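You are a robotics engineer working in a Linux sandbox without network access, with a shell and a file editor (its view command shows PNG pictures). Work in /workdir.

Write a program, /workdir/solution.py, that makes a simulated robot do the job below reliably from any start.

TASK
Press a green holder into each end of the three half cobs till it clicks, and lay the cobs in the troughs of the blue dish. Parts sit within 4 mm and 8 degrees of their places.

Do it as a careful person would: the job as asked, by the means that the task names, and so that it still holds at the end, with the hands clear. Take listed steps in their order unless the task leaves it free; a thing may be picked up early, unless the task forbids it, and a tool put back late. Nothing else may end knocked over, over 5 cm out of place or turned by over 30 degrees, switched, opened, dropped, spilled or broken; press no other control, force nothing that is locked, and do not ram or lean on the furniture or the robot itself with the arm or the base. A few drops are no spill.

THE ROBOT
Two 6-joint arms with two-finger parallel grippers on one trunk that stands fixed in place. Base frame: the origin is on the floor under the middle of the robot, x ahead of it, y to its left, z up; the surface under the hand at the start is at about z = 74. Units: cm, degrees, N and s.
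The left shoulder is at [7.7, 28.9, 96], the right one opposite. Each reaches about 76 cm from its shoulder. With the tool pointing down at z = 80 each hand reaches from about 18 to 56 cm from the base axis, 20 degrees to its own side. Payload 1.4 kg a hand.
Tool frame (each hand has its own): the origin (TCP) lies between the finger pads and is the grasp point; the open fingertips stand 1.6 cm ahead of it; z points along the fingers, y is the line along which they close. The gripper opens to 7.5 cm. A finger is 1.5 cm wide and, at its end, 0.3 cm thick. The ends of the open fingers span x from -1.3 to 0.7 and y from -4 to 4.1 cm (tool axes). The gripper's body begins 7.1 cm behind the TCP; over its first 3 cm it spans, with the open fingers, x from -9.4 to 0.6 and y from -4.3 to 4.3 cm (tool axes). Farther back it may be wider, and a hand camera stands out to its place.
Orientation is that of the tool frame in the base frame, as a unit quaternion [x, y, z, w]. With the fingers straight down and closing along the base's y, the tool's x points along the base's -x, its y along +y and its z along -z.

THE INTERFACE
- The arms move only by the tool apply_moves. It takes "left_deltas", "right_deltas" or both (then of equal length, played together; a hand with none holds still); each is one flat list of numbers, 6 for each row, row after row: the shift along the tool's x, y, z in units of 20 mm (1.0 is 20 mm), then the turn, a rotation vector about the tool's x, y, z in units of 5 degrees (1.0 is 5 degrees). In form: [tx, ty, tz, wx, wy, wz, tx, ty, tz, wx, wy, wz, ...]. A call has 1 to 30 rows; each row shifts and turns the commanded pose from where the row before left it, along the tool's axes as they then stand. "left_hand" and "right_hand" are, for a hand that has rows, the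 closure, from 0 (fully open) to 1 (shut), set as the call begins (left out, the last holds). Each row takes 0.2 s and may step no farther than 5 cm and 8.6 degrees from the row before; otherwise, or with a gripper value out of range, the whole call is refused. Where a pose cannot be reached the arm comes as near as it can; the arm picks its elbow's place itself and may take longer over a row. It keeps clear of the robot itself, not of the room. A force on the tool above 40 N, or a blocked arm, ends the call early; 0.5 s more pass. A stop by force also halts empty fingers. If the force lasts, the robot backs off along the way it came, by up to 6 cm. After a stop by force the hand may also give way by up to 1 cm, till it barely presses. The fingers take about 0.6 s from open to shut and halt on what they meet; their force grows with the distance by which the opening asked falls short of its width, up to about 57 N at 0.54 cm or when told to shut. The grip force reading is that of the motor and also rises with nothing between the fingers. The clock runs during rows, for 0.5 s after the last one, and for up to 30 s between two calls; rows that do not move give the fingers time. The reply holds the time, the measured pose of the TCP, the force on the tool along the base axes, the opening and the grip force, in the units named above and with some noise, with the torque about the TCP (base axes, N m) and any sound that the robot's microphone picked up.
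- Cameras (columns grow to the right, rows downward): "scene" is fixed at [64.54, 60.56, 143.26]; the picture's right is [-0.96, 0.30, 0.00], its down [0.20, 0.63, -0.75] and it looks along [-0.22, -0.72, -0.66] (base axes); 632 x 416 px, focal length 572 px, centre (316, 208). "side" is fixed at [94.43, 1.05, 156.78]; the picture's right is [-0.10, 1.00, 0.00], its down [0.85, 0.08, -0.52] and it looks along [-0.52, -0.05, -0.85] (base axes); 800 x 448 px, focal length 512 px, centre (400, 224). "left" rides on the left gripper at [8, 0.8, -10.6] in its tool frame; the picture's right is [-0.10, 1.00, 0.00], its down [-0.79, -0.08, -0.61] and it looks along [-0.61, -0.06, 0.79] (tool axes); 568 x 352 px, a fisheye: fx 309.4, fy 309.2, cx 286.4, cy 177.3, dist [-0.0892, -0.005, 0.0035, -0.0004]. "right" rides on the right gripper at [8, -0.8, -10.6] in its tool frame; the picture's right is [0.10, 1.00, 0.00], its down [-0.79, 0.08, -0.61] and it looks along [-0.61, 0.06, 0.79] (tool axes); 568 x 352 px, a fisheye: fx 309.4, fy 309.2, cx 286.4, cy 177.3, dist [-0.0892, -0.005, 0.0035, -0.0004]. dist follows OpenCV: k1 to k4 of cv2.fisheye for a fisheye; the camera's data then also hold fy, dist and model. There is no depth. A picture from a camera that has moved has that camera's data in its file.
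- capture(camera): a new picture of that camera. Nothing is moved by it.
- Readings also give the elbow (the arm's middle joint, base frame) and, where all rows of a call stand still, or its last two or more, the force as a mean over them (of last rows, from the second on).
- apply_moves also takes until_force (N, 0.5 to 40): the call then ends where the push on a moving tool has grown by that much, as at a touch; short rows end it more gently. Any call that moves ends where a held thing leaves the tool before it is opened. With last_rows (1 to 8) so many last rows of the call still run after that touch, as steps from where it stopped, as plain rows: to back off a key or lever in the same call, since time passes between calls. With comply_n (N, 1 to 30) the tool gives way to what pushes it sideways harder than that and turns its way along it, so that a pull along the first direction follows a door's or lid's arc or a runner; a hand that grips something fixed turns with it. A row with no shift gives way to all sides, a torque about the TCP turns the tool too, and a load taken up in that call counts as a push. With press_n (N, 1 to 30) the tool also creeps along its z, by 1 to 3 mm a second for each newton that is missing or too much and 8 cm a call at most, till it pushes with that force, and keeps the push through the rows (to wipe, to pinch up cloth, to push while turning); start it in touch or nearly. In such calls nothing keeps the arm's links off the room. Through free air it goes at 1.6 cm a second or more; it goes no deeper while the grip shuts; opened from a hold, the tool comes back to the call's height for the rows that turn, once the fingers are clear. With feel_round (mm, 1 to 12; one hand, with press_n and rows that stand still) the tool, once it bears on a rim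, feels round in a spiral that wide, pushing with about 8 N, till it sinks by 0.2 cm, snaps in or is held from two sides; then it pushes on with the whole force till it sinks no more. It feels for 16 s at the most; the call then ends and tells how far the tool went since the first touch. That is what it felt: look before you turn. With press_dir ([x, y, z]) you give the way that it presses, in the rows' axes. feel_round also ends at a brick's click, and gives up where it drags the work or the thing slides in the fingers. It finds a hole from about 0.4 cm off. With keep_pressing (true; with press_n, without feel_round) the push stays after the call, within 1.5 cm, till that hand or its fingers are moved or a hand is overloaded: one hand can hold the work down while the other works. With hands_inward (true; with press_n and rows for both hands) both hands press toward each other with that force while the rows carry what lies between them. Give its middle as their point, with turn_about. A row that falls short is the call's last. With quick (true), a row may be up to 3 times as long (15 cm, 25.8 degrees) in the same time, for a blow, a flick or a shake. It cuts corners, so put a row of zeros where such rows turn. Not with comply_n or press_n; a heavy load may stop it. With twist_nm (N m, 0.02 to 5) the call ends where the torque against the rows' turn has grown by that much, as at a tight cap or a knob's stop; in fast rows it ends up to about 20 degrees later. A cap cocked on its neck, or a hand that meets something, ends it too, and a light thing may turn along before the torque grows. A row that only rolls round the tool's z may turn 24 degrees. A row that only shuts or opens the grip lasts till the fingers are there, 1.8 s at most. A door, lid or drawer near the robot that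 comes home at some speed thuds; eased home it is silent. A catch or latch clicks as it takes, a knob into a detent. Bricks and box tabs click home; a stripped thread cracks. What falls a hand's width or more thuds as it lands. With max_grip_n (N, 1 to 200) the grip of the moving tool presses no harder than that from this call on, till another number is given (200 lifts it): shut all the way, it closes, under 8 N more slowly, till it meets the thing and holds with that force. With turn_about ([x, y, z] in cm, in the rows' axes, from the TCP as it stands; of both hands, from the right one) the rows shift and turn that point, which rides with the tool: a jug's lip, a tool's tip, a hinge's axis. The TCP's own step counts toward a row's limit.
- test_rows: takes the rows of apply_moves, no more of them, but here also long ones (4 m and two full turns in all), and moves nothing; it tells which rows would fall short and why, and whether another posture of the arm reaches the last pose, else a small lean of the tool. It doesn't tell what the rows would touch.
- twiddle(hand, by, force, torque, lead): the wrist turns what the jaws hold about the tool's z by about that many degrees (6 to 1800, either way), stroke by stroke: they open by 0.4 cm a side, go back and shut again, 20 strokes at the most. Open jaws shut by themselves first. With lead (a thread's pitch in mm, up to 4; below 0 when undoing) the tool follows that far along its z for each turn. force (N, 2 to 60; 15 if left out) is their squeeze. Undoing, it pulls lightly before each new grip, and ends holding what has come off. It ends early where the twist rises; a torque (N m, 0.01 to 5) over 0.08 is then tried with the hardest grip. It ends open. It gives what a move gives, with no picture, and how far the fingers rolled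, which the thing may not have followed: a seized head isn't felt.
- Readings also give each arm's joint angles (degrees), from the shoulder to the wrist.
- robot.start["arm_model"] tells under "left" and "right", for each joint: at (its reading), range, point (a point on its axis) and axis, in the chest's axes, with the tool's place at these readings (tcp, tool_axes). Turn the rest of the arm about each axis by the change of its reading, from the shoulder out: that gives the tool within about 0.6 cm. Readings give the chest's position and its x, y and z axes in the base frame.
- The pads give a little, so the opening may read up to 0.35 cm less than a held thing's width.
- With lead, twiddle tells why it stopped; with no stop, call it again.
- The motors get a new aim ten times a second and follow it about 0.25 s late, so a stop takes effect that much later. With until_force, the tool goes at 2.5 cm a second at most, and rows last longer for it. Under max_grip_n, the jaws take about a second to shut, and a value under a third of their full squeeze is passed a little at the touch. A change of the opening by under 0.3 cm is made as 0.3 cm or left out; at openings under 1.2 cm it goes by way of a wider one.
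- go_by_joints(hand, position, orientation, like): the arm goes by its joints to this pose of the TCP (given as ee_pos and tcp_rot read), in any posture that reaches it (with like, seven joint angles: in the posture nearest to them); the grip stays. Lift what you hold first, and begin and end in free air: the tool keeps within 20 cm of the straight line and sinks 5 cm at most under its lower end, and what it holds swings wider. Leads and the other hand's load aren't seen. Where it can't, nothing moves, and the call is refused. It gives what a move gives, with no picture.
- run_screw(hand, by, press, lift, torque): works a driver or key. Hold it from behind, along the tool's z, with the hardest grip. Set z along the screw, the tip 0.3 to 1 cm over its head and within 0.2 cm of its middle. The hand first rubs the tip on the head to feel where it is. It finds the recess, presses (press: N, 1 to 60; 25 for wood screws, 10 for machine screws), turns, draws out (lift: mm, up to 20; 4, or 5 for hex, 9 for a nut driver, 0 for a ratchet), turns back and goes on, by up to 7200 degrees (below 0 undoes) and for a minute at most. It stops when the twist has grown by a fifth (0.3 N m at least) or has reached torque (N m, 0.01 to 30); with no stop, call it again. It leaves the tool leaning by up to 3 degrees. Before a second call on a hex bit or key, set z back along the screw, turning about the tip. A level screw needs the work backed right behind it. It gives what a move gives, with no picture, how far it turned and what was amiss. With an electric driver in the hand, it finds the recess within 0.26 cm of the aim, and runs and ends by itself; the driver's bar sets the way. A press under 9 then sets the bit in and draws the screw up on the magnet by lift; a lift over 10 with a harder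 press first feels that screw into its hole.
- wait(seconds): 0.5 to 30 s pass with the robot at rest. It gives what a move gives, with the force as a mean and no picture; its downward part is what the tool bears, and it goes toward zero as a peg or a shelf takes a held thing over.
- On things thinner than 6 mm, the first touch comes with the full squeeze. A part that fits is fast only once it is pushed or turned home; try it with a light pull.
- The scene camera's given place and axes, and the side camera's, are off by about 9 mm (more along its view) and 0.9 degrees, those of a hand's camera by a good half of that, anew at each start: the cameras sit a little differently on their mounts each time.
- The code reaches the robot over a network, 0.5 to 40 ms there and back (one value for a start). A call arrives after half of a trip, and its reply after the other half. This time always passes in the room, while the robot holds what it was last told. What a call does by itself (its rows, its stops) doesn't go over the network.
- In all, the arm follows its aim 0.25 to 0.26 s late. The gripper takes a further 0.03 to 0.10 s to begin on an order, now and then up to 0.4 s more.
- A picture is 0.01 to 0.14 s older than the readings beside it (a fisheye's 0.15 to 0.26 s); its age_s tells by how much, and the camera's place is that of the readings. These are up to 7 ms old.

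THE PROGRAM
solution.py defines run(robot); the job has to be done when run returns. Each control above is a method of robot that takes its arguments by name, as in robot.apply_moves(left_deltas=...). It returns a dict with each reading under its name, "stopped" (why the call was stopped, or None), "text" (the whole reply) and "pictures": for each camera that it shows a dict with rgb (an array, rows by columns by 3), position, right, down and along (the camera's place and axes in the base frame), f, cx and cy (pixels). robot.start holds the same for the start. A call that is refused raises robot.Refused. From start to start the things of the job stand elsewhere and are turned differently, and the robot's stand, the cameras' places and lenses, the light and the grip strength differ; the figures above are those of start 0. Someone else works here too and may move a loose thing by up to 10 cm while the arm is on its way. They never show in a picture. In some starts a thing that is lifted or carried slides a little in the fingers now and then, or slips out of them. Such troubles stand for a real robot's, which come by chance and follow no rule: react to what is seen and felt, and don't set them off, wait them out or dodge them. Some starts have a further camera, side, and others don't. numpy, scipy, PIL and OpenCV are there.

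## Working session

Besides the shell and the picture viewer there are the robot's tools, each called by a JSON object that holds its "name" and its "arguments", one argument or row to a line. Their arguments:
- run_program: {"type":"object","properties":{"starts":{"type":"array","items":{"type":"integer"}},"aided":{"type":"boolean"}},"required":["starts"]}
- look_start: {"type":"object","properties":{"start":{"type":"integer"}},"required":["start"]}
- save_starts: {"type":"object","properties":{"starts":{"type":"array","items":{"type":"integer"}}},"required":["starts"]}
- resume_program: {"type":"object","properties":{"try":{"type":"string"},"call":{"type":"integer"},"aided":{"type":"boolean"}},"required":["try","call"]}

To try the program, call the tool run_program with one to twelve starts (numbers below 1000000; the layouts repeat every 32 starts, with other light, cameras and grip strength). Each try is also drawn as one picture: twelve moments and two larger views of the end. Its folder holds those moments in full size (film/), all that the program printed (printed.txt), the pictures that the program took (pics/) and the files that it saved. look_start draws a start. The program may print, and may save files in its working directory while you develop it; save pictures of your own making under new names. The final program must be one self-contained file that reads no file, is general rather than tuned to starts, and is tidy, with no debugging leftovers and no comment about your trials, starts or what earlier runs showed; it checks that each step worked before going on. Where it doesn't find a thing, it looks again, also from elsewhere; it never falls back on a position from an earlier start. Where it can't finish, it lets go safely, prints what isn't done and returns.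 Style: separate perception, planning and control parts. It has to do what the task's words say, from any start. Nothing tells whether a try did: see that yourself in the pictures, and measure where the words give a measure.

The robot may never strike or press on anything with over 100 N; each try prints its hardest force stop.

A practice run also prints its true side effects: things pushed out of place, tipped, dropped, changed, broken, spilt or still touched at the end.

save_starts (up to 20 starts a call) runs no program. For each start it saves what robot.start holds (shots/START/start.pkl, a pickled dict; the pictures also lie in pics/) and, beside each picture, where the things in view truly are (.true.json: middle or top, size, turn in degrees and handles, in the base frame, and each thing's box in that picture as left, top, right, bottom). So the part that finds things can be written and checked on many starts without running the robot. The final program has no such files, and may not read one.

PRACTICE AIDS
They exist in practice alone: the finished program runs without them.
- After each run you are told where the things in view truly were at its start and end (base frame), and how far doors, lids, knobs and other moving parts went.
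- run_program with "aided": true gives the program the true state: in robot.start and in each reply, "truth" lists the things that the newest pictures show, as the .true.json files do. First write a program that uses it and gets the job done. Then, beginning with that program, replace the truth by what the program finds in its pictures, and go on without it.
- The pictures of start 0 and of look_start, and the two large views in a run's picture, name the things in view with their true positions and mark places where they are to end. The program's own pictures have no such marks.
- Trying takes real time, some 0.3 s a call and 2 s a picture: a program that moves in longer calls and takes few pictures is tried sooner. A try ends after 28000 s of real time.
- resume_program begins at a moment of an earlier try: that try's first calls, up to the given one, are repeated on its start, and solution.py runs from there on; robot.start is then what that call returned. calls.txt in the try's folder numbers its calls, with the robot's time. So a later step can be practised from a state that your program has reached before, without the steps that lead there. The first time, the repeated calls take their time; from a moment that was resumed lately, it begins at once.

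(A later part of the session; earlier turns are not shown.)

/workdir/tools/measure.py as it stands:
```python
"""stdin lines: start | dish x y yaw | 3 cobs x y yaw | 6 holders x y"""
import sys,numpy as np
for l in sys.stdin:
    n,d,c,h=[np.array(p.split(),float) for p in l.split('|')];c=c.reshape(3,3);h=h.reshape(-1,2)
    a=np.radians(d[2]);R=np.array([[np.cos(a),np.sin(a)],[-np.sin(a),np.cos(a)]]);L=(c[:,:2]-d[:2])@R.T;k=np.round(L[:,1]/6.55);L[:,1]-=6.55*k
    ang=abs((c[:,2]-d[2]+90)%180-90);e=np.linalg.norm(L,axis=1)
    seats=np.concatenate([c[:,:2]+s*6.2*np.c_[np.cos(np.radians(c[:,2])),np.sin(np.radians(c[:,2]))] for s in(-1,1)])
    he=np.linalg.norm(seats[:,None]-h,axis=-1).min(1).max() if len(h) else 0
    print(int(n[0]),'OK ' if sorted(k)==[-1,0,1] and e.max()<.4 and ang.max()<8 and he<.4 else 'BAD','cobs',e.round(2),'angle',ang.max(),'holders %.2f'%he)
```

View /workdir/runs/040_start2074/film.png

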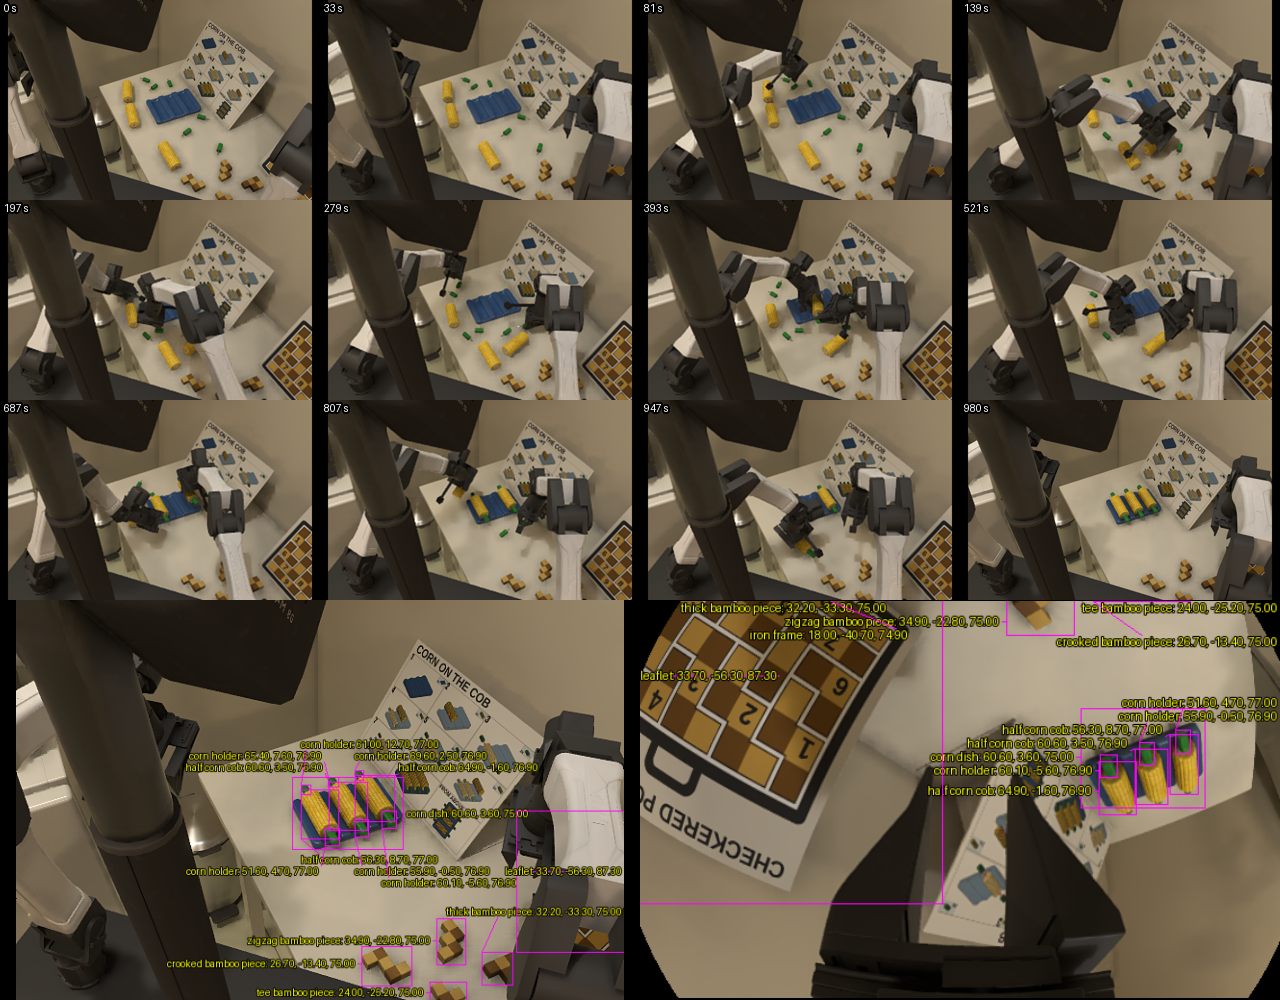

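{"name": "run_program", "arguments": {
  "starts": [2050,2052,2054,2055,2057,2058,2059,2060,2062,2064,2065,2066],
  "aided": false
}}

```text
start 2050: the program ran to its end; ended at 844 s after 500 calls; force stops 0; side effects: none; picture: runs/041_start2050/film.png
truly, at the start (base frame, cm): corn dish middle [51.8, -11.7, 75.0], turned -135.0 degrees; half corn cob middle [56.2, 13.9, 76.2], turned 91.0 degrees; half corn cob middle [42.4, 2.9, 76.2], turned -113.0 degrees; half corn cob middle [30.6, -9.3, 76.2], turned 49.0 degrees; corn holder middle [65.8, 6.0, 74.9], turned -114.0 degrees; corn holder middle [59.6, -1.4, 74.9], turned -65.0 degrees; corn holder middle [72.3, -1.8, 74.9], turned -144.0 degrees; corn holder middle [37.1, -15.9, 74.9], turned -24.0 degrees; corn holder middle [32.9, -28.9, 74.9], turned 45.0 degrees; corn holder middle [45.6, -28.0, 74.9], turned 52.0 degrees; crooked bamboo piece middle [19.6, -27.5, 75.0], turned -45.0 degrees; zigzag bamboo piece middle [27.8, -37.0, 75.0], turned -133.0 degrees; tee bamboo piece middle [17.0, -39.3, 75.0], turned -47.0 degrees; thick bamboo piece middle [25.1, -47.4, 75.0], turned 41.0 degrees; leaflet middle [69.4, -26.1, 87.3], turned -135.0 degrees; iron frame middle [11.0, -54.8, 74.9], turned -135.0 degrees
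truly, at the end (base frame, cm): corn dish middle [51.8, -11.7, 75.0], turned -135.0 degrees; half corn cob middle [47.1, -7.0, 76.9], turned 44.0 degrees; half corn cob middle [56.3, -16.4, 76.9], turned -135.0 degrees; half corn cob middle [51.9, -11.7, 76.9], turned 45.0 degrees; corn holder middle [56.3, -7.3, 76.9], turned -45.0 degrees; corn holder middle [60.7, -12.0, 76.9], turned -45.0 degrees; corn holder middle [47.5, -16.1, 76.9], turned -45.0 degrees; corn holder middle [51.9, -20.8, 76.9], turned -45.0 degrees; corn holder middle [51.5, -2.7, 76.9], turned 134.0 degrees; corn holder middle [42.6, -11.4, 76.9], turned -46.0 degrees; zigzag bamboo piece middle [27.8, -37.0, 75.0], turned -133.0 degrees; crooked bamboo piece middle [19.6, -27.5, 75.0], turned -45.0 degrees; tee bamboo piece middle [17.0, -39.3, 75.0], turned -47.0 degrees; thick bamboo piece middle [25.1, -47.4, 75.0], turned 41.0 degrees; leaflet middle [69.4, -26.1, 87.3], turned -135.0 degrees; iron frame middle [11.0, -54.8, 74.9], turned -135.0 degrees
Done.

start 2052: the program ran to its end; ended at 786 s after 456 calls; force stops 0; side effects: none; picture: runs/041_start2052/film.png
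truly, at the start (base frame, cm): corn dish middle [54.1, -2.0, 75.0], turned -136.0 degrees; half corn cob middle [57.1, 21.9, 76.2], turned -178.0 degrees; half corn cob middle [43.0, 10.9, 76.2], turned -141.0 degrees; half corn cob middle [26.0, -9.6, 76.2], turned 129.0 degrees; corn holder middle [68.5, 14.3, 74.9], turned -124.0 degrees; corn holder middle [64.5, 9.1, 74.9], turned -53.0 degrees; corn holder middle [72.1, 6.6, 74.9], turned -139.0 degrees; corn holder middle [37.5, -10.8, 74.9], turned -21.0 degrees; corn holder middle [37.6, -22.4, 74.9], turned 43.0 degrees; corn holder middle [47.0, -19.0, 74.9], turned 74.0 degrees; zigzag bamboo piece middle [27.8, -29.9, 75.0], turned -133.0 degrees; crooked bamboo piece middle [19.6, -20.4, 75.0], turned -45.0 degrees; thick bamboo piece middle [25.1, -40.4, 75.0], turned 41.0 degrees; tee bamboo piece middle [17.0, -32.2, 75.0], turned -47.0 degrees; leaflet middle [67.5, -21.4, 87.3], turned -137.0 degrees; iron frame middle [11.0, -47.7, 74.9], turned -135.0 degrees
truly, at the end (base frame, cm): corn dish middle [54.1, -2.0, 75.0], turned -136.0 degrees; half corn cob middle [54.2, -2.1, 77.0], turned -136.0 degrees; half corn cob middle [58.6, -6.8, 76.9], turned -136.0 degrees; half corn cob middle [49.5, 2.6, 77.0], turned 44.0 degrees; corn holder middle [54.1, -11.2, 76.9], turned -46.0 degrees; corn holder middle [63.1, -2.5, 76.9], turned -46.0 degrees; corn holder middle [58.6, 2.2, 77.0], turned 134.0 degrees; corn holder middle [49.7, -6.5, 77.0], turned -46.0 degrees; corn holder middle [45.1, -1.8, 76.9], turned 135.0 degrees; corn holder middle [54.0, 6.9, 76.9], turned -46.0 degrees; zigzag bamboo piece middle [27.8, -29.9, 75.0], turned -133.0 degrees; thick bamboo piece middle [25.1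, -40.4, 75.0], turned 41.0 degrees; crooked bamboo piece middle [19.6, -20.4, 75.0], turned -45.0 degrees; tee bamboo piece middle [17.0, -32.2, 75.0], turned -47.0 degrees; leaflet middle [26.6, -63.4, 87.3], turned -135.0 degrees; iron frame middle [11.0, -47.7, 74.9], turned -135.0 degrees
Done.

start 2054: the program ran to its end; ended at 880 s after 549 calls; force stops 0; side effects: none; picture: runs/041_start2054/film.png
truly, at the start (base frame, cm): corn dish middle [54.2, -10.1, 75.0], turned -128.0 degrees; half corn cob middle [54.2, 14.4, 76.2], turned 117.0 degrees; half corn cob middle [39.8, -0.8, 76.2], turned -138.0 degrees; half corn cob middle [30.2, -9.5, 76.2], turned -99.0 degrees; corn holder middle [65.4, 5.5, 74.9], turned -123.0 degrees; corn holder middle [59.5, 0.4, 74.9], turned -42.0 degrees; corn holder middle [71.9, 3.3, 74.9], turned -165.0 degrees; corn holder middle [42.8, -16.3, 74.9], turned -38.0 degrees; corn holder middle [31.5, -26.6, 74.9], turned -4.0 degrees; corn holder middle [40.9, -30.3, 74.9], turned 51.0 degrees; crooked bamboo piece middle [19.6, -27.5, 75.0], turned -45.0 degrees; zigzag bamboo piece middle [27.8, -37.0, 75.0], turned -133.0 degrees; tee bamboo piece middle [17.0, -39.3, 75.0], turned -47.0 degrees; thick bamboo piece middle [25.1, -47.4, 75.0], turned 41.0 degrees
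truly, at the end (base frame, cm): corn dish middle [54.2, -10.1, 75.0], turned -128.0 degrees; half corn cob middle [49.1, -6.0, 76.9], turned 52.0 degrees; half corn cob middle [59.5, -14.0, 76.9], turned -128.0 degrees; half corn cob middle [54.2, -9.9, 76.9], turned -128.0 degrees; corn holder middle [55.7, -18.9, 76.9], turned -38.0 degrees; corn holder middle [58.0, -5.0, 76.9], turned -38.0 degrees; corn holder middle [63.3, -9.1, 76.9], turned -38.0 degrees; corn holder middle [50.4, -14.8, 76.9], turned -38.0 degrees; corn holder middle [52.9, -1.1, 76.9], turned -38.0 degrees; corn holder middle [45.3, -10.9, 76.9], turned -38.0 degrees; zigzag bamboo piece middle [27.8, -37.0, 75.0], turned -133.0 degrees; crooked bamboo piece middle [19.6, -27.5, 75.0], turned -45.0 degrees; tee bamboo piece middle [17.0, -39.3, 75.0], turned -47.0 degrees; thick bamboo piece middle [25.1, -47.4, 75.0], turned 41.0 degrees; leaflet middle [69.1, -28.1, 87.3], turned -135.0 degrees; iron frame middle [11.0, -54.8, 74.9], turned -135.0 degrees
Trouble: a holder is not where it was
Done.

start 2055: the program ran to its end; ended at 809 s after 499 calls; force stops 0; side effects: none; picture: runs/041_start2055/film.png
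truly, at the start (base frame, cm): corn dish middle [53.3, -1.4, 75.0], turned -126.0 degrees; half corn cob middle [56.1, 24.7, 76.2], turned 39.0 degrees; half corn cob middle [37.3, 8.0, 76.2], turned -126.0 degrees; half corn cob middle [28.7, -4.8, 76.2], turned -94.0 degrees; corn holder middle [63.4, 14.4, 74.9], turned -93.0 degrees; corn holder middle [62.1, 7.0, 74.9], turned -60.0 degrees; corn holder middle [68.2, 9.8, 74.9], turned -133.0 degrees; corn holder middle [37.5, -10.9, 74.9], turned -13.0 degrees; corn holder middle [47.2, -14.5, 74.9], turned 1.0 degrees; corn holder middle [37.5, -22.7, 74.9], turned 78.0 degrees; crooked bamboo piece middle [19.6, -20.4, 75.0], turned -45.0 degrees; zigzag bamboo piece middle [27.8, -29.9, 75.0], turned -133.0 degrees; tee bamboo piece middle [17.0, -32.2, 75.0], turned -47.0 degrees; thick bamboo piece middle [25.1, -40.4, 75.0], turned 41.0 degrees; leaflet middle [66.3, -22.3, 87.3], turned -134.0 degrees; iron frame middle [11.0, -47.7, 74.9], turned -135.0 degrees
truly, at the end (base frame, cm): corn dish middle [53.3, -1.4, 75.0], turned -126.0 degrees; half corn cob middle [47.9, 2.5, 76.9], turned 53.0 degrees; half corn cob middle [58.6, -5.4, 76.9], turned -125.0 degrees; half corn cob middle [53.3, -1.5, 76.9], turned -126.0 degrees; corn holder middle [56.9, 3.5, 76.9], turned 144.0 degrees; corn holder middle [49.6, -6.5, 76.9], turned -36.0 degrees; corn holder middle [44.2, -2.5, 76.9], turned 143.0 degrees; corn holder middle [55.0, -10.5, 76.9], turned -35.0 degrees; corn holder middle [51.6, 7.5, 76.9], turned 143.0 degrees; corn holder middle [62.2, -0.3, 76.9], turned 145.0 degrees; zigzag bamboo piece middle [27.8, -29.9, 75.0], turned -133.0 degrees; thick bamboo piece middle [25.1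, -40.4, 75.0], turned 41.0 degrees; tee bamboo piece middle [17.0, -32.2, 75.0], turned -47.0 degrees; crooked bamboo piece middle [19.6, -20.4, 75.0], turned -45.0 degrees; leaflet middle [26.6, -63.4, 87.3], turned -135.0 degrees; iron frame middle [11.0, -47.7, 74.9], turned -135.0 degrees
Done.

start 2057: the program ran to its end; ended at 921 s after 582 calls; force stops 0; side effects: none; picture: runs/041_start2057/film.png
truly, at the start (base frame, cm): corn dish middle [56.1, -1.9, 75.0], turned -131.0 degrees; half corn cob middle [54.3, 21.8, 76.2], turned -164.0 degrees; half corn cob middle [43.1, 11.1, 76.2], turned -138.0 degrees; half corn cob middle [32.1, -5.3, 76.2], turned 45.0 degrees; corn holder middle [61.4, 17.4, 74.9], turned -113.0 degrees; corn holder middle [69.8, 0.3, 74.9], turned -54.0 degrees; corn holder middle [69.7, 15.7, 74.9], turned -158.0 degrees; corn holder middle [44.0, -9.3, 74.9], turned -21.0 degrees; corn holder middle [36.2, -12.8, 74.9], turned 50.0 degrees; corn holder middle [42.3, -19.3, 74.9], turned 85.0 degrees; crooked bamboo piece middle [23.1, -16.9, 75.0], turned -45.0 degrees; zigzag bamboo piece middle [31.3, -26.4, 75.0], turned -133.0 degrees; tee bamboo piece middle [20.5, -28.7, 75.0], turned -47.0 degrees; hooked bamboo piece middle [14.0, -20.4, 75.0], turned -131.0 degrees; thick bamboo piece middle [28.6, -36.8, 75.0], turned 41.0 degrees; long bamboo piece middle [8.7, -29.6, 75.0], turned -132.0 degrees
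truly, at the end (base frame, cm): corn dish middle [56.1, -1.9, 75.0], turned -131.0 degrees; half corn cob middle [51.2, 2.4, 77.0], turned -130.0 degrees; half corn cob middle [61.0, -6.3, 76.9], turned -131.0 degrees; half corn cob middle [56.0, -2.0, 76.9], turned 50.0 degrees; corn holder middle [47.1, -2.3, 77.0], turned 140.0 degrees; corn holder middle [65.1, -1.6, 76.9], turned 139.0 degrees; corn holder middle [55.2, 7.1, 77.0], turned -40.0 degrees; corn holder middle [52.1, -6.8, 76.9], turned -40.0 degrees; corn holder middle [57.0, -11.0, 76.9], turned -41.0 degrees; corn holder middle [60.0, 2.8, 76.9], turned -40.0 degrees; zigzag bamboo piece middle [31.3, -26.4, 75.0], turned -133.0 degrees; thick bamboo piece middle [28.6, -36.8, 75.0], turned 41.0 degrees; tee bamboo piece middle [20.5, -28.7, 75.0], turned -47.0 degrees; crooked bamboo piece middle [23.1, -16.9, 75.0], turned -45.0 degrees; hooked bamboo piece middle [14.0, -20.4, 75.0], turned -131.0 degrees; leaflet middle [30.2, -59.9, 87.3], turned -135.0 degrees
Trouble: the holder did not click in
Done.

start 2058: the program ran to its end; ended at 799 s after 493 calls; force stops 0; side effects: none; picture: runs/041_start2058/film.png
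truly, at the start (base frame, cm): corn dish middle [53.4, -2.4, 75.0], turned -132.0 degrees; half corn cob middle [56.3, 22.6, 76.2], turned 88.0 degrees; half corn cob middle [44.5, 10.8, 76.2], turned -132.0 degrees; half corn cob middle [28.1, -11.4, 76.2], turned 144.0 degrees; corn holder middle [60.8, 14.1, 74.9], turned -129.0 degrees; corn holder middle [62.9, 8.0, 74.9], turned -63.0 degrees; corn holder middle [71.3, 11.5, 74.9], turned -129.0 degrees; corn holder middle [37.8, -10.1, 74.9], turned -4.0 degrees; corn holder middle [38.1, -20.2, 74.9], turned 38.0 degrees; corn holder middle [45.1, -23.6, 74.9], turned 54.0 degrees; crooked bamboo piece middle [19.6, -20.4, 75.0], turned -45.0 degrees; zigzag bamboo piece middle [27.8, -29.9, 75.0], turned -133.0 degrees; hooked bamboo piece middle [10.5, -23.9, 75.0], turned -131.0 degrees; tee bamboo piece middle [17.0, -32.2, 75.0], turned -47.0 degrees; thick bamboo piece middle [25.1, -40.4, 75.0], turned 41.0 degrees
truly, at the end (base frame, cm): corn dish middle [53.4, -2.4, 75.0], turned -132.0 degrees; half corn cob middle [48.6, 2.0, 76.9], turned -132.0 degrees; half corn cob middle [58.3, -6.9, 76.9], turned -132.0 degrees; half corn cob middle [53.3, -2.5, 76.9], turned -131.0 degrees; corn holder middle [54.2, -11.5, 76.9], turned -42.0 degrees; corn holder middle [62.4, -2.3, 76.9], turned -42.0 degrees; corn holder middle [57.4, 2.2, 76.9], turned 139.0 degrees; corn holder middle [49.2, -7.2, 76.9], turned -41.0 degrees; corn holder middle [52.7, 6.6, 76.9], turned -42.0 degrees; corn holder middle [44.4, -2.6, 76.9], turned 138.0 degrees; zigzag bamboo piece middle [27.8, -29.9, 75.0], turned -133.0 degrees; thick bamboo piece middle [25.1, -40.4, 75.0], turned 41.0 degrees; tee bamboo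 piece middle [17.0, -32.2, 75.0], turned -47.0 degrees; crooked bamboo piece middle [19.6, -20.4, 75.0], turned -45.0 degrees; hooked bamboo piece middle [10.5, -23.9, 75.0], turned -131.0 degrees; leaflet middle [26.6, -63.4, 87.3], turned -135.0 degrees
Trouble: a cob is not where it was
Done.

start 2059: the program ran to its end; ended at 875 s after 585 calls; force stops 0; side effects: none; picture: runs/041_start2059/film.png
truly, at the start (base frame, cm): corn dish middle [50.0, -8.7, 75.0], turned -133.0 degrees; half corn cob middle [54.8, 15.9, 76.2], turned -127.0 degrees; half corn cob middle [39.3, 7.1, 76.2], turned 66.0 degrees; half corn cob middle [26.5, -3.8, 76.2], turned -118.0 degrees; corn holder middle [45.6, 15.8, 74.9], turned -137.0 degrees; corn holder middle [61.0, -1.0, 74.9], turned -90.0 degrees; corn holder middle [63.0, 9.4, 74.9], turned -153.0 degrees; corn holder middle [31.9, -12.4, 74.9], turned -34.0 degrees; corn holder middle [37.5, -18.1, 74.9], turned 0.0 degrees; corn holder middle [43.2, -27.1, 74.9], turned 79.0 degrees; crooked bamboo piece middle [16.1, -24.0, 75.0], turned -45.0 degrees; zigzag bamboo piece middle [24.3, -33.4, 75.0], turned -133.0 degrees; tee bamboo piece middle [13.4, -35.8, 75.0], turned -47.0 degrees; leaflet middle [65.5, -24.5, 87.3], turned -135.0 degrees; thick bamboo piece middle [21.6, -43.9, 75.0], turned 41.0 degrees
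truly, at the end (base frame, cm): corn dish middle [50.0, -8.7, 75.0], turned -133.0 degrees; half corn cob middle [50.0, -8.6, 76.9], turned -133.0 degrees; half corn cob middle [54.8, -13.2, 76.9], turned 47.0 degrees; half corn cob middle [45.1, -4.4, 77.0], turned 47.0 degrees; corn holder middle [50.6, -17.8, 76.9], turned -43.0 degrees; corn holder middle [54.2, -4.1, 76.9], turned 137.0 degrees; corn holder middle [59.1, -8.7, 76.9], turned -43.0 degrees; corn holder middle [40.9, -8.9, 76.9], turned 137.0 degrees; corn holder middle [45.7, -13.1, 76.9], turned -43.0 degrees; corn holder middle [49.4, 0.2, 76.9], turned 137.0 degrees; zigzag bamboo piece middle [24.3, -33.4, 75.0], turned -133.0 degrees; thick bamboo piece middle [21.6, -43.9, 75.0], turned 41.0 degrees; crooked bamboo piece middle [16.1, -24.0, 75.0], turned -45.0 degrees; tee bamboo piece middle [13.4, -35.8, 75.0], turned -47.0 degrees; leaflet middle [65.5, -24.5, 87.3], turned -135.0 degrees; iron frame middle [7.4, -51.3, 74.9], turned -135.0 degrees
Trouble: stopped in row 9 (right hand): the held thing left the tool; the commanded pose is now the measured one
Trouble: no room to grip the holder
Trouble: no room to grip the holder
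Trouble: no room to grip the holder
Trouble: no room to grip the holder
Trouble: no room to grip the holder
Trouble: no room to grip the holder
Trouble: no room to grip the holder
Done.

start 2060: the program ran to its end; ended at 731 s after 446 calls; force stops 0; side effects: none; picture: runs/041_start2060/film.png
truly, at the start (base frame, cm): corn dish middle [49.4, -7.0, 75.0], turned -134.0 degrees; half corn cob middle [50.9, 13.8, 76.2], turned -109.0 degrees; half corn cob middle [38.3, 6.4, 76.2], turned -144.0 degrees; half corn cob middle [26.4, -8.4, 76.2], turned -30.0 degrees; corn holder middle [65.1, 10.3, 74.9], turned -136.0 degrees; corn holder middle [58.0, 8.1, 74.9], turned -46.0 degrees; corn holder middle [68.8, 5.9, 74.9], turned -177.0 degrees; corn holder middle [36.4, -14.6, 74.9], turned -6.0 degrees; corn holder middle [25.0, -19.1, 74.9], turned 30.0 degrees; corn holder middle [43.7, -23.0, 74.9], turned 30.0 degrees; crooked bamboo piece middle [16.1, -24.0, 75.0], turned -45.0 degrees; zigzag bamboo piece middle [24.3, -33.4, 75.0], turned -133.0 degrees; tee bamboo piece middle [13.4, -35.8, 75.0], turned -47.0 degrees; leaflet middle [63.9, -24.5, 87.3], turned -135.0 degrees; thick bamboo piece middle [21.6, -43.9, 75.0], turned 41.0 degrees
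truly, at the end (base frame, cm): corn dish middle [49.4, -7.0, 75.0], turned -134.0 degrees; half corn cob middle [44.9, -2.3, 77.0], turned 46.0 degrees; half corn cob middle [54.1, -11.8, 76.9], turned -134.0 degrees; half corn cob middle [49.5, -7.0, 76.9], turned -134.0 degrees; corn holder middle [53.9, -2.5, 76.9], turned 136.0 degrees; corn holder middle [45.2, -11.4, 76.9], turned -44.0 degrees; corn holder middle [40.5, -6.8, 76.9], turned 136.0 degrees; corn holder middle [58.4, -7.3, 76.9], turned -44.0 degrees; corn holder middle [49.7, -16.2, 76.9], turned -44.0 degrees; corn holder middle [49.2, 2.1, 76.9], turned -44.0 degrees; zigzag bamboo piece middle [24.3, -33.4, 75.0], turned -133.0 degrees; thick bamboo piece middle [21.6, -43.9, 75.0], turned 41.0 degrees; crooked bamboo piece middle [16.1, -24.0, 75.0], turned -45.0 degrees; tee bamboo piece middle [13.4, -35.8, 75.0], turned -47.0 degrees; leaflet middle [63.9, -24.5, 87.3], turned -135.0 degrees; leaflet middle [23.1, -66.9, 87.3], turned -135.0 degrees
Trouble: a holder is not where it was
Done.

start 2062: the program ran to its end; ended at 807 s after 485 calls; force stops 0; side effects: none; picture: runs/041_start2062/film.png
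truly, at the start (base frame, cm): corn dish middle [50.1, 35.7, 75.0], turned -86.0 degrees; half corn cob middle [34.1, 53.4, 76.2], turned -107.0 degrees; half corn cob middle [32.2, 32.5, 76.2], turned -100.0 degrees; half corn cob middle [33.6, 14.0, 76.2], turned -36.0 degrees; corn holder middle [42.8, 56.0, 74.9], turned -46.0 degrees; corn holder middle [49.5, 47.9, 74.9], turned -14.0 degrees; corn holder middle [52.4, 56.5, 74.9], turned -136.0 degrees; corn holder middle [44.9, 22.8, 74.9], turned -4.0 degrees; corn holder middle [56.1, 7.2, 74.9], turned 92.0 degrees; corn holder middle [55.3, 16.6, 74.9], turned 130.0 degrees; crooked bamboo piece middle [38.3, -0.6, 75.0], turned 0.0 degrees; hooked bamboo piece middle [34.3, -9.5, 75.0], turned -86.0 degrees; tee bamboo piece middle [44.8, -10.8, 75.0], turned -2.0 degrees; long bamboo piece middle [37.1, -19.8, 75.0], turned -87.0 degrees; zigzag bamboo piece middle [50.8, -1.5, 75.0], turned -88.0 degrees; thick bamboo piece middle [56.3, -10.8, 75.0], turned 86.0 degrees
truly, at the end (base frame, cm): corn dish middle [50.1, 35.7, 75.0], turned -86.0 degrees; half corn cob middle [43.5, 35.2, 76.9], turned 94.0 degrees; half corn cob middle [56.7, 36.1, 77.0], turned -87.0 degrees; half corn cob middle [50.1, 35.7, 76.9], turned 94.0 degrees; corn holder middle [43.1, 41.4, 76.9], turned 4.0 degrees; corn holder middle [50.5, 29.5, 76.9], turned -176.0 degrees; corn holder middle [43.9, 29.1, 76.9], turned 4.0 degrees; corn holder middle [56.4, 42.3, 76.9], turned -177.0 degrees; corn holder middle [57.1, 29.9, 77.0], turned -177.0 degrees; corn holder middle [49.7, 41.9, 76.9], turned -176.0 degrees; square bamboo piece middle [36.0, -33.2, 75.0], turned -82.0 degrees; long bamboo piece middle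 [37.1, -19.8, 75.0], turned -87.0 degrees; stepped bamboo piece middle [43.8, -41.2, 75.0], turned -93.0 degrees; iron frame middle [51.5, -26.0, 74.9], turned -90.0 degrees; hooked bamboo piece middle [34.3, -9.5, 75.0], turned -86.0 degrees; tee bamboo piece middle [44.8, -10.8, 75.0], turned -2.0 degrees
Done.

start 2064: the program ran to its end; ended at 779 s after 485 calls; force stops 0; side effects: none; picture: runs/041_start2064/film.png
truly, at the start (base frame, cm): corn dish middle [48.4, -10.1, 75.0], turned -134.0 degrees; half corn cob middle [48.5, 14.7, 76.2], turned -124.0 degrees; half corn cob middle [39.8, 4.5, 76.2], turned -134.0 degrees; half corn cob middle [29.0, -4.8, 76.2], turned -112.0 degrees; corn holder middle [56.2, 12.2, 74.9], turned -124.0 degrees; corn holder middle [58.2, 0.1, 74.9], turned -95.0 degrees; corn holder middle [70.7, 2.2, 74.9], turned -179.0 degrees; corn holder middle [38.2, -17.8, 74.9], turned 23.0 degrees; corn holder middle [34.9, -14.7, 74.9], turned 45.0 degrees; corn holder middle [41.2, -26.9, 74.9], turned 48.0 degrees; crooked bamboo piece middle [16.1, -24.0, 75.0], turned -45.0 degrees; zigzag bamboo piece middle [24.3, -33.4, 75.0], turned -133.0 degrees; tee bamboo piece middle [13.4, -35.8, 75.0], turned -47.0 degrees; thick bamboo piece middle [21.6, -43.9, 75.0], turned 41.0 degrees; leaflet middle [65.5, -24.5, 87.3], turned -135.0 degrees
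truly, at the end (base frame, cm): corn dish middle [48.4, -10.1, 75.0], turned -134.0 degrees; half corn cob middle [43.8, -5.5, 77.0], turned -134.0 degrees; half corn cob middle [48.3, -10.2, 76.9], turned -134.0 degrees; half corn cob middle [53.1, -14.7, 76.9], turned -134.0 degrees; corn holder middle [57.4, -10.3, 76.9], turned 136.0 degrees; corn holder middle [52.6, -5.8, 76.9], turned -44.0 degrees; corn holder middle [39.5, -10.0, 77.0], turned 136.0 degrees; corn holder middle [44.0, -14.6, 76.9], turned -44.0 degrees; corn holder middle [48.8, -19.2, 76.9], turned -44.0 degrees; corn holder middle [48.1, -1.1, 77.0], turned -44.0 degrees; zigzag bamboo piece middle [24.3, -33.4, 75.0], turned -133.0 degrees; thick bamboo piece middle [21.6, -43.9, 75.0], turned 41.0 degrees; crooked bamboo piece middle [16.1, -24.0, 75.0], turned -45.0 degrees; tee bamboo piece middle [13.4, -35.8, 75.0], turned -47.0 degrees; leaflet middle [65.5, -24.5, 87.3], turned -135.0 degrees; leaflet middle [23.1, -66.9, 87.3], turned -135.0 degrees
Trouble: a holder is not where it was
Done.

start 2065: the program ran to its end; ended at 796 s after 502 calls; force stops 0; side effects: none; picture: runs/041_start2065/film.png
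truly, at the start (base frame, cm): corn dish middle [52.4, -4.8, 75.0], turned -145.0 degrees; half corn cob middle [54.9, 22.2, 76.2], turned 17.0 degrees; half corn cob middle [41.4, 7.7, 76.2], turned -126.0 degrees; half corn cob middle [26.5, -6.3, 76.2], turned -149.0 degrees; corn holder middle [62.9, 16.7, 74.9], turned -95.0 degrees; corn holder middle [63.3, 3.9, 74.9], turned -38.0 degrees; corn holder middle [74.4, 8.6, 74.9], turned -163.0 degrees; corn holder middle [37.3, -9.4, 74.9], turned 10.0 degrees; corn holder middle [39.9, -28.9, 74.9], turned 30.0 degrees; corn holder middle [40.1, -20.4, 74.9], turned 58.0 degrees; crooked bamboo piece middle [19.6, -20.4, 75.0], turned -45.0 degrees; zigzag bamboo piece middle [27.8, -29.9, 75.0], turned -133.0 degrees; tee bamboo piece middle [17.0, -32.2, 75.0], turned -47.0 degrees; hooked bamboo piece middle [10.5, -23.9, 75.0], turned -131.0 degrees; thick bamboo piece middle [25.1, -40.4, 75.0], turned 41.0 degrees; leaflet middle [69.1, -21.0, 87.3], turned -135.0 degrees
truly, at the end (base frame, cm): corn dish middle [52.4, -4.7, 75.0], turned -145.0 degrees; half corn cob middle [56.3, -10.2, 77.0], turned 35.0 degrees; half corn cob middle [52.4, -4.7, 76.9], turned -145.0 degrees; half corn cob middle [48.8, 0.8, 76.9], turned 34.0 degrees; corn holder middle [51.2, -13.7, 76.9], turned -55.0 degrees; corn holder middle [43.7, -2.7, 76.9], turned 124.0 degrees; corn holder middle [61.5, -6.6, 76.9], turned 125.0 degrees; corn holder middle [57.5, -1.1, 76.9], turned 125.0 degrees; corn holder middle [53.9, 4.3, 76.9], turned 124.0 degrees; corn holder middle [47.3, -8.2, 76.9], turned -55.0 degrees; zigzag bamboo piece middle [27.8, -29.9, 75.0], turned -133.0 degrees; thick bamboo piece middle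 [25.1, -40.4, 75.0], turned 41.0 degrees; tee bamboo piece middle [17.0, -32.2, 75.0], turned -47.0 degrees; crooked bamboo piece middle [19.6, -20.4, 75.0], turned -45.0 degrees; hooked bamboo piece middle [10.5, -23.9, 75.0], turned -131.0 degrees; iron frame middle [11.0, -47.7, 74.9], turned -135.0 degrees
Trouble: a cob is not where it was
Done.

start 2066: the program ran to its end; ended at 759 s after 459 calls; force stops 0; side effects: none; picture: runs/041_start2066/film.png
truly, at the start (base frame, cm): corn dish middle [46.1, 32.7, 75.0], turned -92.0 degrees; half corn cob middle [29.3, 55.7, 76.2], turned 118.0 degrees; half corn cob middle [26.0, 41.6, 76.2], turned -95.0 degrees; half corn cob middle [29.8, 12.2, 76.2], turned 12.0 degrees; corn holder middle [39.4, 56.7, 74.9], turned -82.0 degrees; corn holder middle [46.9, 44.4, 74.9], turned -16.0 degrees; corn holder middle [54.9, 58.2, 74.9], turned -72.0 degrees; corn holder middle [29.1, 25.2, 74.9], turned 20.0 degrees; corn holder middle [40.9, 10.6, 74.9], turned 89.0 degrees; corn holder middle [51.9, 12.2, 74.9], turned 114.0 degrees; crooked bamboo piece middle [33.3, -0.6, 75.0], turned 0.0 degrees; hooked bamboo piece middle [29.3, -9.5, 75.0], turned -86.0 degrees; tee bamboo piece middle [39.8, -10.8, 75.0], turned -2.0 degrees; zigzag bamboo piece middle [45.8, -1.5, 75.0], turned -88.0 degrees; long bamboo piece middle [32.1, -19.8, 75.0], turned -87.0 degrees; thick bamboo piece middle [51.3, -10.8, 75.0], turned 86.0 degrees
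truly, at the end (base frame, cm): corn dish middle [46.1, 32.7, 75.0], turned -92.0 degrees; half corn cob middle [46.2, 32.7, 76.9], turned 88.0 degrees; half corn cob middle [52.7, 32.6, 76.9], turned -92.0 degrees; half corn cob middle [39.6, 33.2, 76.9], turned 88.0 degrees; corn holder middle [39.3, 26.9, 76.9], turned 178.0 degrees; corn holder middle [45.9, 26.5, 76.9], turned 178.0 degrees; corn holder middle [39.9, 39.4, 76.9], turned -2.0 degrees; corn holder middle [52.5, 26.4, 76.9], turned 178.0 degrees; corn holder middle [52.9, 38.8, 76.9], turned 178.0 degrees; corn holder middle [46.4, 38.9, 76.9], turned 178.0 degrees; square bamboo piece middle [31.0, -33.2, 75.0], turned -82.0 degrees; long bamboo piece middle [32.1, -19.8, 75.0], turned -87.0 degrees; stepped bamboo piece middle [38.8, -41.2, 75.0], turned -93.0 degrees; iron frame middle [46.5, -26.0, 74.9], turned -90.0 degrees; notched bamboo piece middle [50.8, -41.2, 75.0], turned 3.0 degrees; tee bamboo piece middle [39.8, -10.8, 75.0], turned -2.0 degrees
Done.
```

```bash
cd /workdir && python3 tools/measure.py <<'E'
2050|51.8 -11.7 -135|47.1 -7.0 44 56.3 -16.4 -135 51.9 -11.7 45|56.3 -7.3 60.7 -12.0 47.5 -16.1 51.9 -20.8 51.5 -2.7 42.6 -11.4
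2052|54.1 -2.0 -136|54.2 -2.1 -136 58.6 -6.8 -136 49.5 2.6 44|54.1 -11.2 63.1 -2.5 58.6 2.2 49.7 -6.5 45.1 -1.8 54.0 6.9
2054|54.2 -10.1 -128|49.1 -6.0 52 59.5 -14.0 -128 54.2 -9.9 -128|55.7 -18.9 58.0 -5.0 63.3 -9.1 50.4 -14.8 52.9 -1.1 45.3 -10.9
2055|53.3 -1.4 -126|47.9 2.5 53 58.6 -5.4 -125 53.3 -1.5 -126|56.9 3.5 49.6 -6.5 44.2 -2.5 55.0 -10.5 51.6 7.5 62.2 -0.3
2057|56.1 -1.9 -131|51.2 2.4 -130 61.0 -6.3 -131 56.0 -2.0 50|47.1 -2.3 65.1 -1.6 55.2 7.1 52.1 -6.8 57.0 -11.0 60.0 2.8
2058|53.4 -2.4 -132|48.6 2.0 -132 58.3 -6.9 -132 53.3 -2.5 -131|54.2 -11.5 62.4 -2.3 57.4 2.2 49.2 -7.2 52.7 6.6 44.4 -2.6
2059|50.0 -8.7 -133|50.0 -8.6 -133 54.8 -13.2 47 45.1 -4.4 47|50.6 -17.8 54.2 -4.1 59.1 -8.7 40.9 -8.9 45.7 -13.1 49.4 0.2
2060|49.4 -7.0 -134|44.9 -2.3 46 54.1 -11.8 -134 49.5 -7.0 -134|53.9 -2.5 45.2 -11.4 40.5 -6.8 58.4 -7.3 49.7 -16.2 49.2 2.1
2062|50.1 35.7 -86|43.5 35.2 94 56.7 36.1 -87 50.1 35.7 94|43.1 41.4 50.5 29.5 43.9 29.1 56.4 42.3 57.1 29.9 49.7 41.9
2064|48.4 -10.1 -134|43.8 -5.5 -134 48.3 -10.2 -134 53.1 -14.7 -134|57.4 -10.3 52.6 -5.8 39.5 -10.0 44.0 -14.6 48.8 -19.2 48.1 -1.1
2065|52.4 -4.7 -145|56.3 -10.2 35 52.4 -4.7 -145 48.8 0.8 34|51.2 -13.7 43.7 -2.7 61.5 -6.6 57.5 -1.1 53.9 4.3 47.3 -8.2
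2066|46.1 32.7 -92|46.2 32.7 88 52.7 32.6 -92 39.6 33.2 88|39.3 26.9 45.9 26.5 39.9 39.4 52.5 26.4 52.9 38.8 46.4 38.9
E
ls runs/041_start2059 runs/041_start2059/pics | head -20; ls runs/041_start2059/pics | wc -l; head -5 runs/041_start2059/calls.txt | cut -c1-200; grep -n -i "left the tool\|stopped" runs/041_start2059/calls.txt | cut -c1-200
```

```text
2050 OK  cobs [0.1  0.15 0.1 ] angle 1.0 holders 0.10
2052 OK  cobs [0.14 0.1  0.12] angle 0.0 holders 0.11
2054 OK  cobs [0.09 0.19 0.2 ] angle 0.0 holders 0.02
2055 OK  cobs [0.11 0.15 0.1 ] angle 1.0 holders 0.06
2057 OK  cobs [0.04 0.11 0.14] angle 1.0 holders 0.12
2058 OK  cobs [0.07 0.12 0.14] angle 1.0 holders 0.05
2059 OK  cobs [0.1  0.03 0.2 ] angle 0.0 holders 0.10
2060 OK  cobs [0.26 0.25 0.1 ] angle 0.0 holders 0.11
2062 OK  cobs [0.08 0.09 0.  ] angle 1.0 holders 0.09
2064 OK  cobs [0.12 0.14 0.05] angle 0.0 holders 0.06
2065 OK  cobs [0.2  0.   0.21] angle 1.0 holders 0.13
2066 OK  cobs [0.1  0.14 0.28] angle 0.0 holders 0.13
runs/041_start2059:
calls.txt
film
film.png
pics
printed.txt
solution.py

runs/041_start2059/pics:
000_left.json
000_left.png
000_right.json
000_right.png
000_scene.json
000_scene.png
000_side.json
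000_side.png
003_scene.json
003_scene.png
004_side.json
382
1 2.8 s apply_moves
2 4.9 s apply_moves
3 5.0 s capture
4 5.0 s capture
5 9.1 s apply_moves
```

View /workdir/runs/041_start2059/film.png

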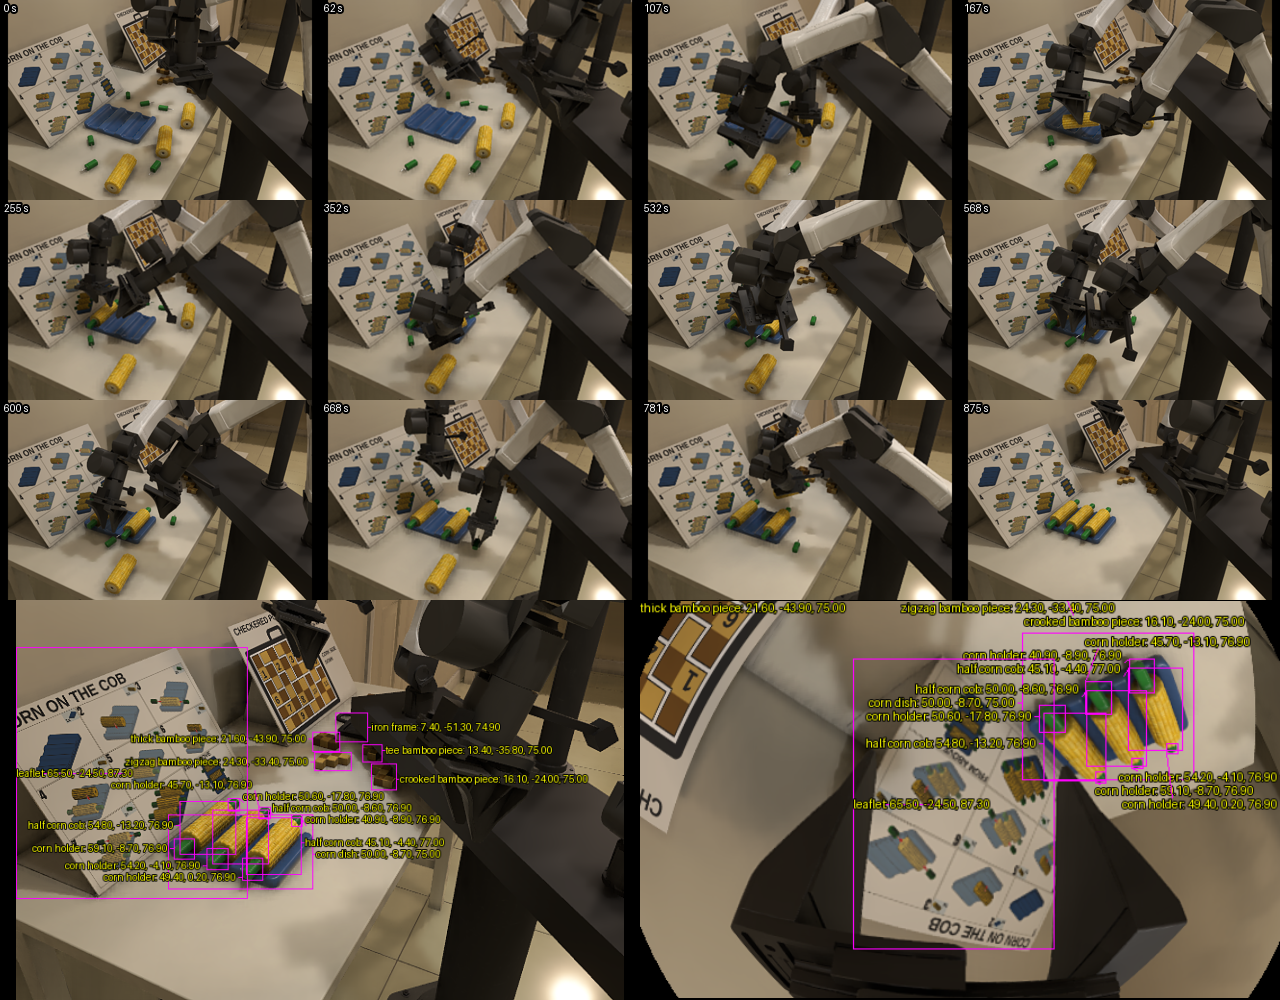

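```bash
cd /workdir && awk '$2>480 && $2<680 && $4=="capture"{printf "%s@%s ", $1,$2}' runs/041_start2059/calls.txt; echo; ls runs/041_start2059/pics | grep png | tr '\n' ' ' | cut -c1300-2600; echo; head -20 tools/montage.py; head -30 tools/replay.py
```

```text
286@487.5 288@491.8 303@512.8 304@512.9 305@512.9 306@512.9 309@518.0 311@524.2 313@526.0 315@527.8 318@531.1 319@531.7 320@531.8 321@531.8 322@531.9 323@532.7 324@532.8 325@532.8 326@532.9 328@537.9 330@541.3 332@544.1 334@548.1 336@550.2 337@550.8 338@550.8 339@550.9 340@550.9 341@551.7 342@551.8 343@551.9 344@551.9 346@556.1 348@557.8 350@560.0 352@563.9 354@565.9 355@566.6 356@566.6 357@566.7 358@566.7 359@567.6 360@567.6 361@567.7 362@567.7 364@571.2 366@573.2 368@575.9 370@579.1 372@581.2 373@581.7 374@581.8 375@581.8 376@581.9 377@582.8 378@582.8 379@582.9 380@582.9 382@587.5 384@589.9 386@593.7 388@596.2 390@598.3 391@599.0 392@599.0 393@599.1 394@599.1 395@600.0 396@600.1 397@600.1 398@600.2 400@604.6 402@608.7 404@610.7 406@613.9 408@615.9 409@616.5 410@616.5 411@616.6 412@616.6 413@617.6 414@617.6 415@617.7 416@617.8 418@621.2 420@624.4 422@626.2 424@630.2 426@632.2 427@632.8 428@632.8 429@632.9 430@632.9 432@636.2 434@638.8 436@641.0 438@646.0 441@651.9 457@676.3 
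cene.png 381_side.png 383_left.png 385_left.png 387_left.png 389_left.png 391_right.png 392_left.png 393_right.png 394_scene.png 395_side.png 396_left.png 397_right.png 398_scene.png 399_side.png 401_left.png 403_left.png 405_left.png 407_left.png 409_right.png 410_left.png 411_right.png 412_scene.png 413_side.png 414_left.png 415_right.png 416_scene.png 417_side.png 419_left.png 421_left.png 423_left.png 425_left.png 427_right.png 428_left.png 429_right.png 430_scene.png 431_side.png 432_left.png 433_right.png 434_scene.png 435_side.png 437_left.png 439_left.png 441_left.png 443_left.png 445_right.png 446_left.png 447_right.png 448_scene.png 449_side.png 450_left.png 451_right.png 452_scene.png 453_side.png 455_left.png 457_left.png 459_left.png 461_left.png 463_right.png 464_left.png 465_right.png 466_scene.png 467_side.png 469_left.png 471_left.png 473_left.png 475_left.png 478_left.png 495_left.png 497_left.png 505_left.png 508_left.png 518_left.png 521_right.png 528_right.png 531_left.png 543_right.png 544_left.png 546_right.png 547_left.png 570_left.png 579_right.png 580_left.png 582_right.png 583_left.png 606_right.png 607_right.png 608_scene.png 609_side.png 617_right.png 621_right.png 624_left.png 625_right.png 626_scene.png 627_side.png 

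import sys,cv2,numpy as np
def montage(files,out,cols,scale=1.0,labels=None):
    ims=[]
    for i,f in enumerate(files):
        im=cv2.imread(f) if isinstance(f,str) else f.copy()
        if im is None: im=np.zeros((100,100,3),np.uint8)
        if scale!=1: im=cv2.resize(im,None,fx=scale,fy=scale,interpolation=cv2.INTER_AREA if scale<1 else cv2.INTER_CUBIC)
        lab=labels[i] if labels else (f.replace('pics/','')[-28:] if isinstance(f,str) else '')
        cv2.putText(im,str(lab),(3,14),0,0.45,(0,0,0),3);cv2.putText(im,str(lab),(3,14),0,0.45,(255,255,255),1)
        ims.append(im)
    h=max(i.shape[0] for i in ims);w=max(i.shape[1] for i in ims)
    rows=(len(ims)+cols-1)//cols
    M=np.zeros((rows*h,cols*w,3),np.uint8)
    for i,im in enumerate(ims):
        r,c=divmod(i,cols);M[r*h:r*h+im.shape[0],c*w:c*w+im.shape[1]]=im
    cv2.imwrite(out,M)
if __name__=='__main__':
    montage(sys.argv[4:],sys.argv[1],int(sys.argv[2]),float(sys.argv[3]))
"""Replays a recorded try through the code that made it (or other code), up to a call."""
import sys,pickle,runpy,io,contextlib,numpy as np,cv2
cv2.setNumThreads(1)
sys.path.insert(0,'/workdir/tools')
from montage import montage
np.set_printoptions(precision=2,suppress=True,linewidth=220)
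class Stop(BaseException): pass
def decode(d): return dict(d,pictures={c:dict(p,rgb=cv2.imdecode(p['rgb'],1)) for c,p in d['pictures'].items()})
def record(run): return pickle.load(open(f'/workdir/runs/{run}/rec.pkl','rb'))
class Replay:
    class Refused(Exception): pass
    def __init__(s,run,stop): s.log=record(run);s.start=decode(s.log[0][2]);s.n=0;s.stop=stop
    def __getattr__(s,name):
        def f(**k):
            if s.n>=min(s.stop,len(s.log)-1): raise Stop
            s.n+=1;assert s.log[s.n][0]==name,(s.n,name);return decode(s.log[s.n][2])
        return f
def replay(run,stop,code=None,hook=None):
    G={};f=code or f'/workdir/runs/{run}/solution.py';exec(compile(open(f).read(),f,'exec'),G);r=Replay(run,stop);job=G['Job'](r);job.shots={}
    cap=job.driver.capture
    def capture(c):
        p=cap(c);p.n=r.n;p.rgb=decode(r.log[r.n][2])['pictures'][c]['rgb'];p.truth=r.log[r.n][2].get('truth');job.shots[r.n]=p;return p
    job.driver.capture=capture
    if hook: hook(job,r,G)
    try: job.run()
    except Stop: pass
    return job,r,G
def draw(G,sc,p,S=2,crop=None):
    im=cv2.resize(np.ascontiguousarray((255*(p.rgb[...,::-1]/255.)**.7).astype(np.uint8)),None,fx=S,fy=S,interpolation=cv2.INTER_CUBIC);tf=G['transform']
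    _,tools=sc.place_robot(p)
```

```bash
cd /workdir/runs/041_start2059/pics && ls *.png | awk -F_ '$1>=330 && $1<=480' | tr '\n' ' ' | cut -c1-500; python3 /workdir/tools/montage.py /tmp/m.png 3 0.8 373_right.png 383_left.png 385_left.png 387_left.png 389_left.png 391_right.png 445_right.png 463_right.png 475_left.png
```

```text
340_left.png 341_right.png 342_scene.png 343_side.png 346_left.png 348_left.png 350_left.png 352_left.png 355_right.png 356_left.png 357_right.png 358_scene.png 359_side.png 360_left.png 361_right.png 362_scene.png 363_side.png 365_left.png 367_left.png 369_left.png 371_left.png 373_right.png 374_left.png 375_right.png 376_scene.png 377_side.png 378_left.png 379_right.png 380_scene.png 381_side.png 383_left.png 385_left.png 387_left.png 389_left.png 391_right.png 392_left.png 393_right.png 394_s
```

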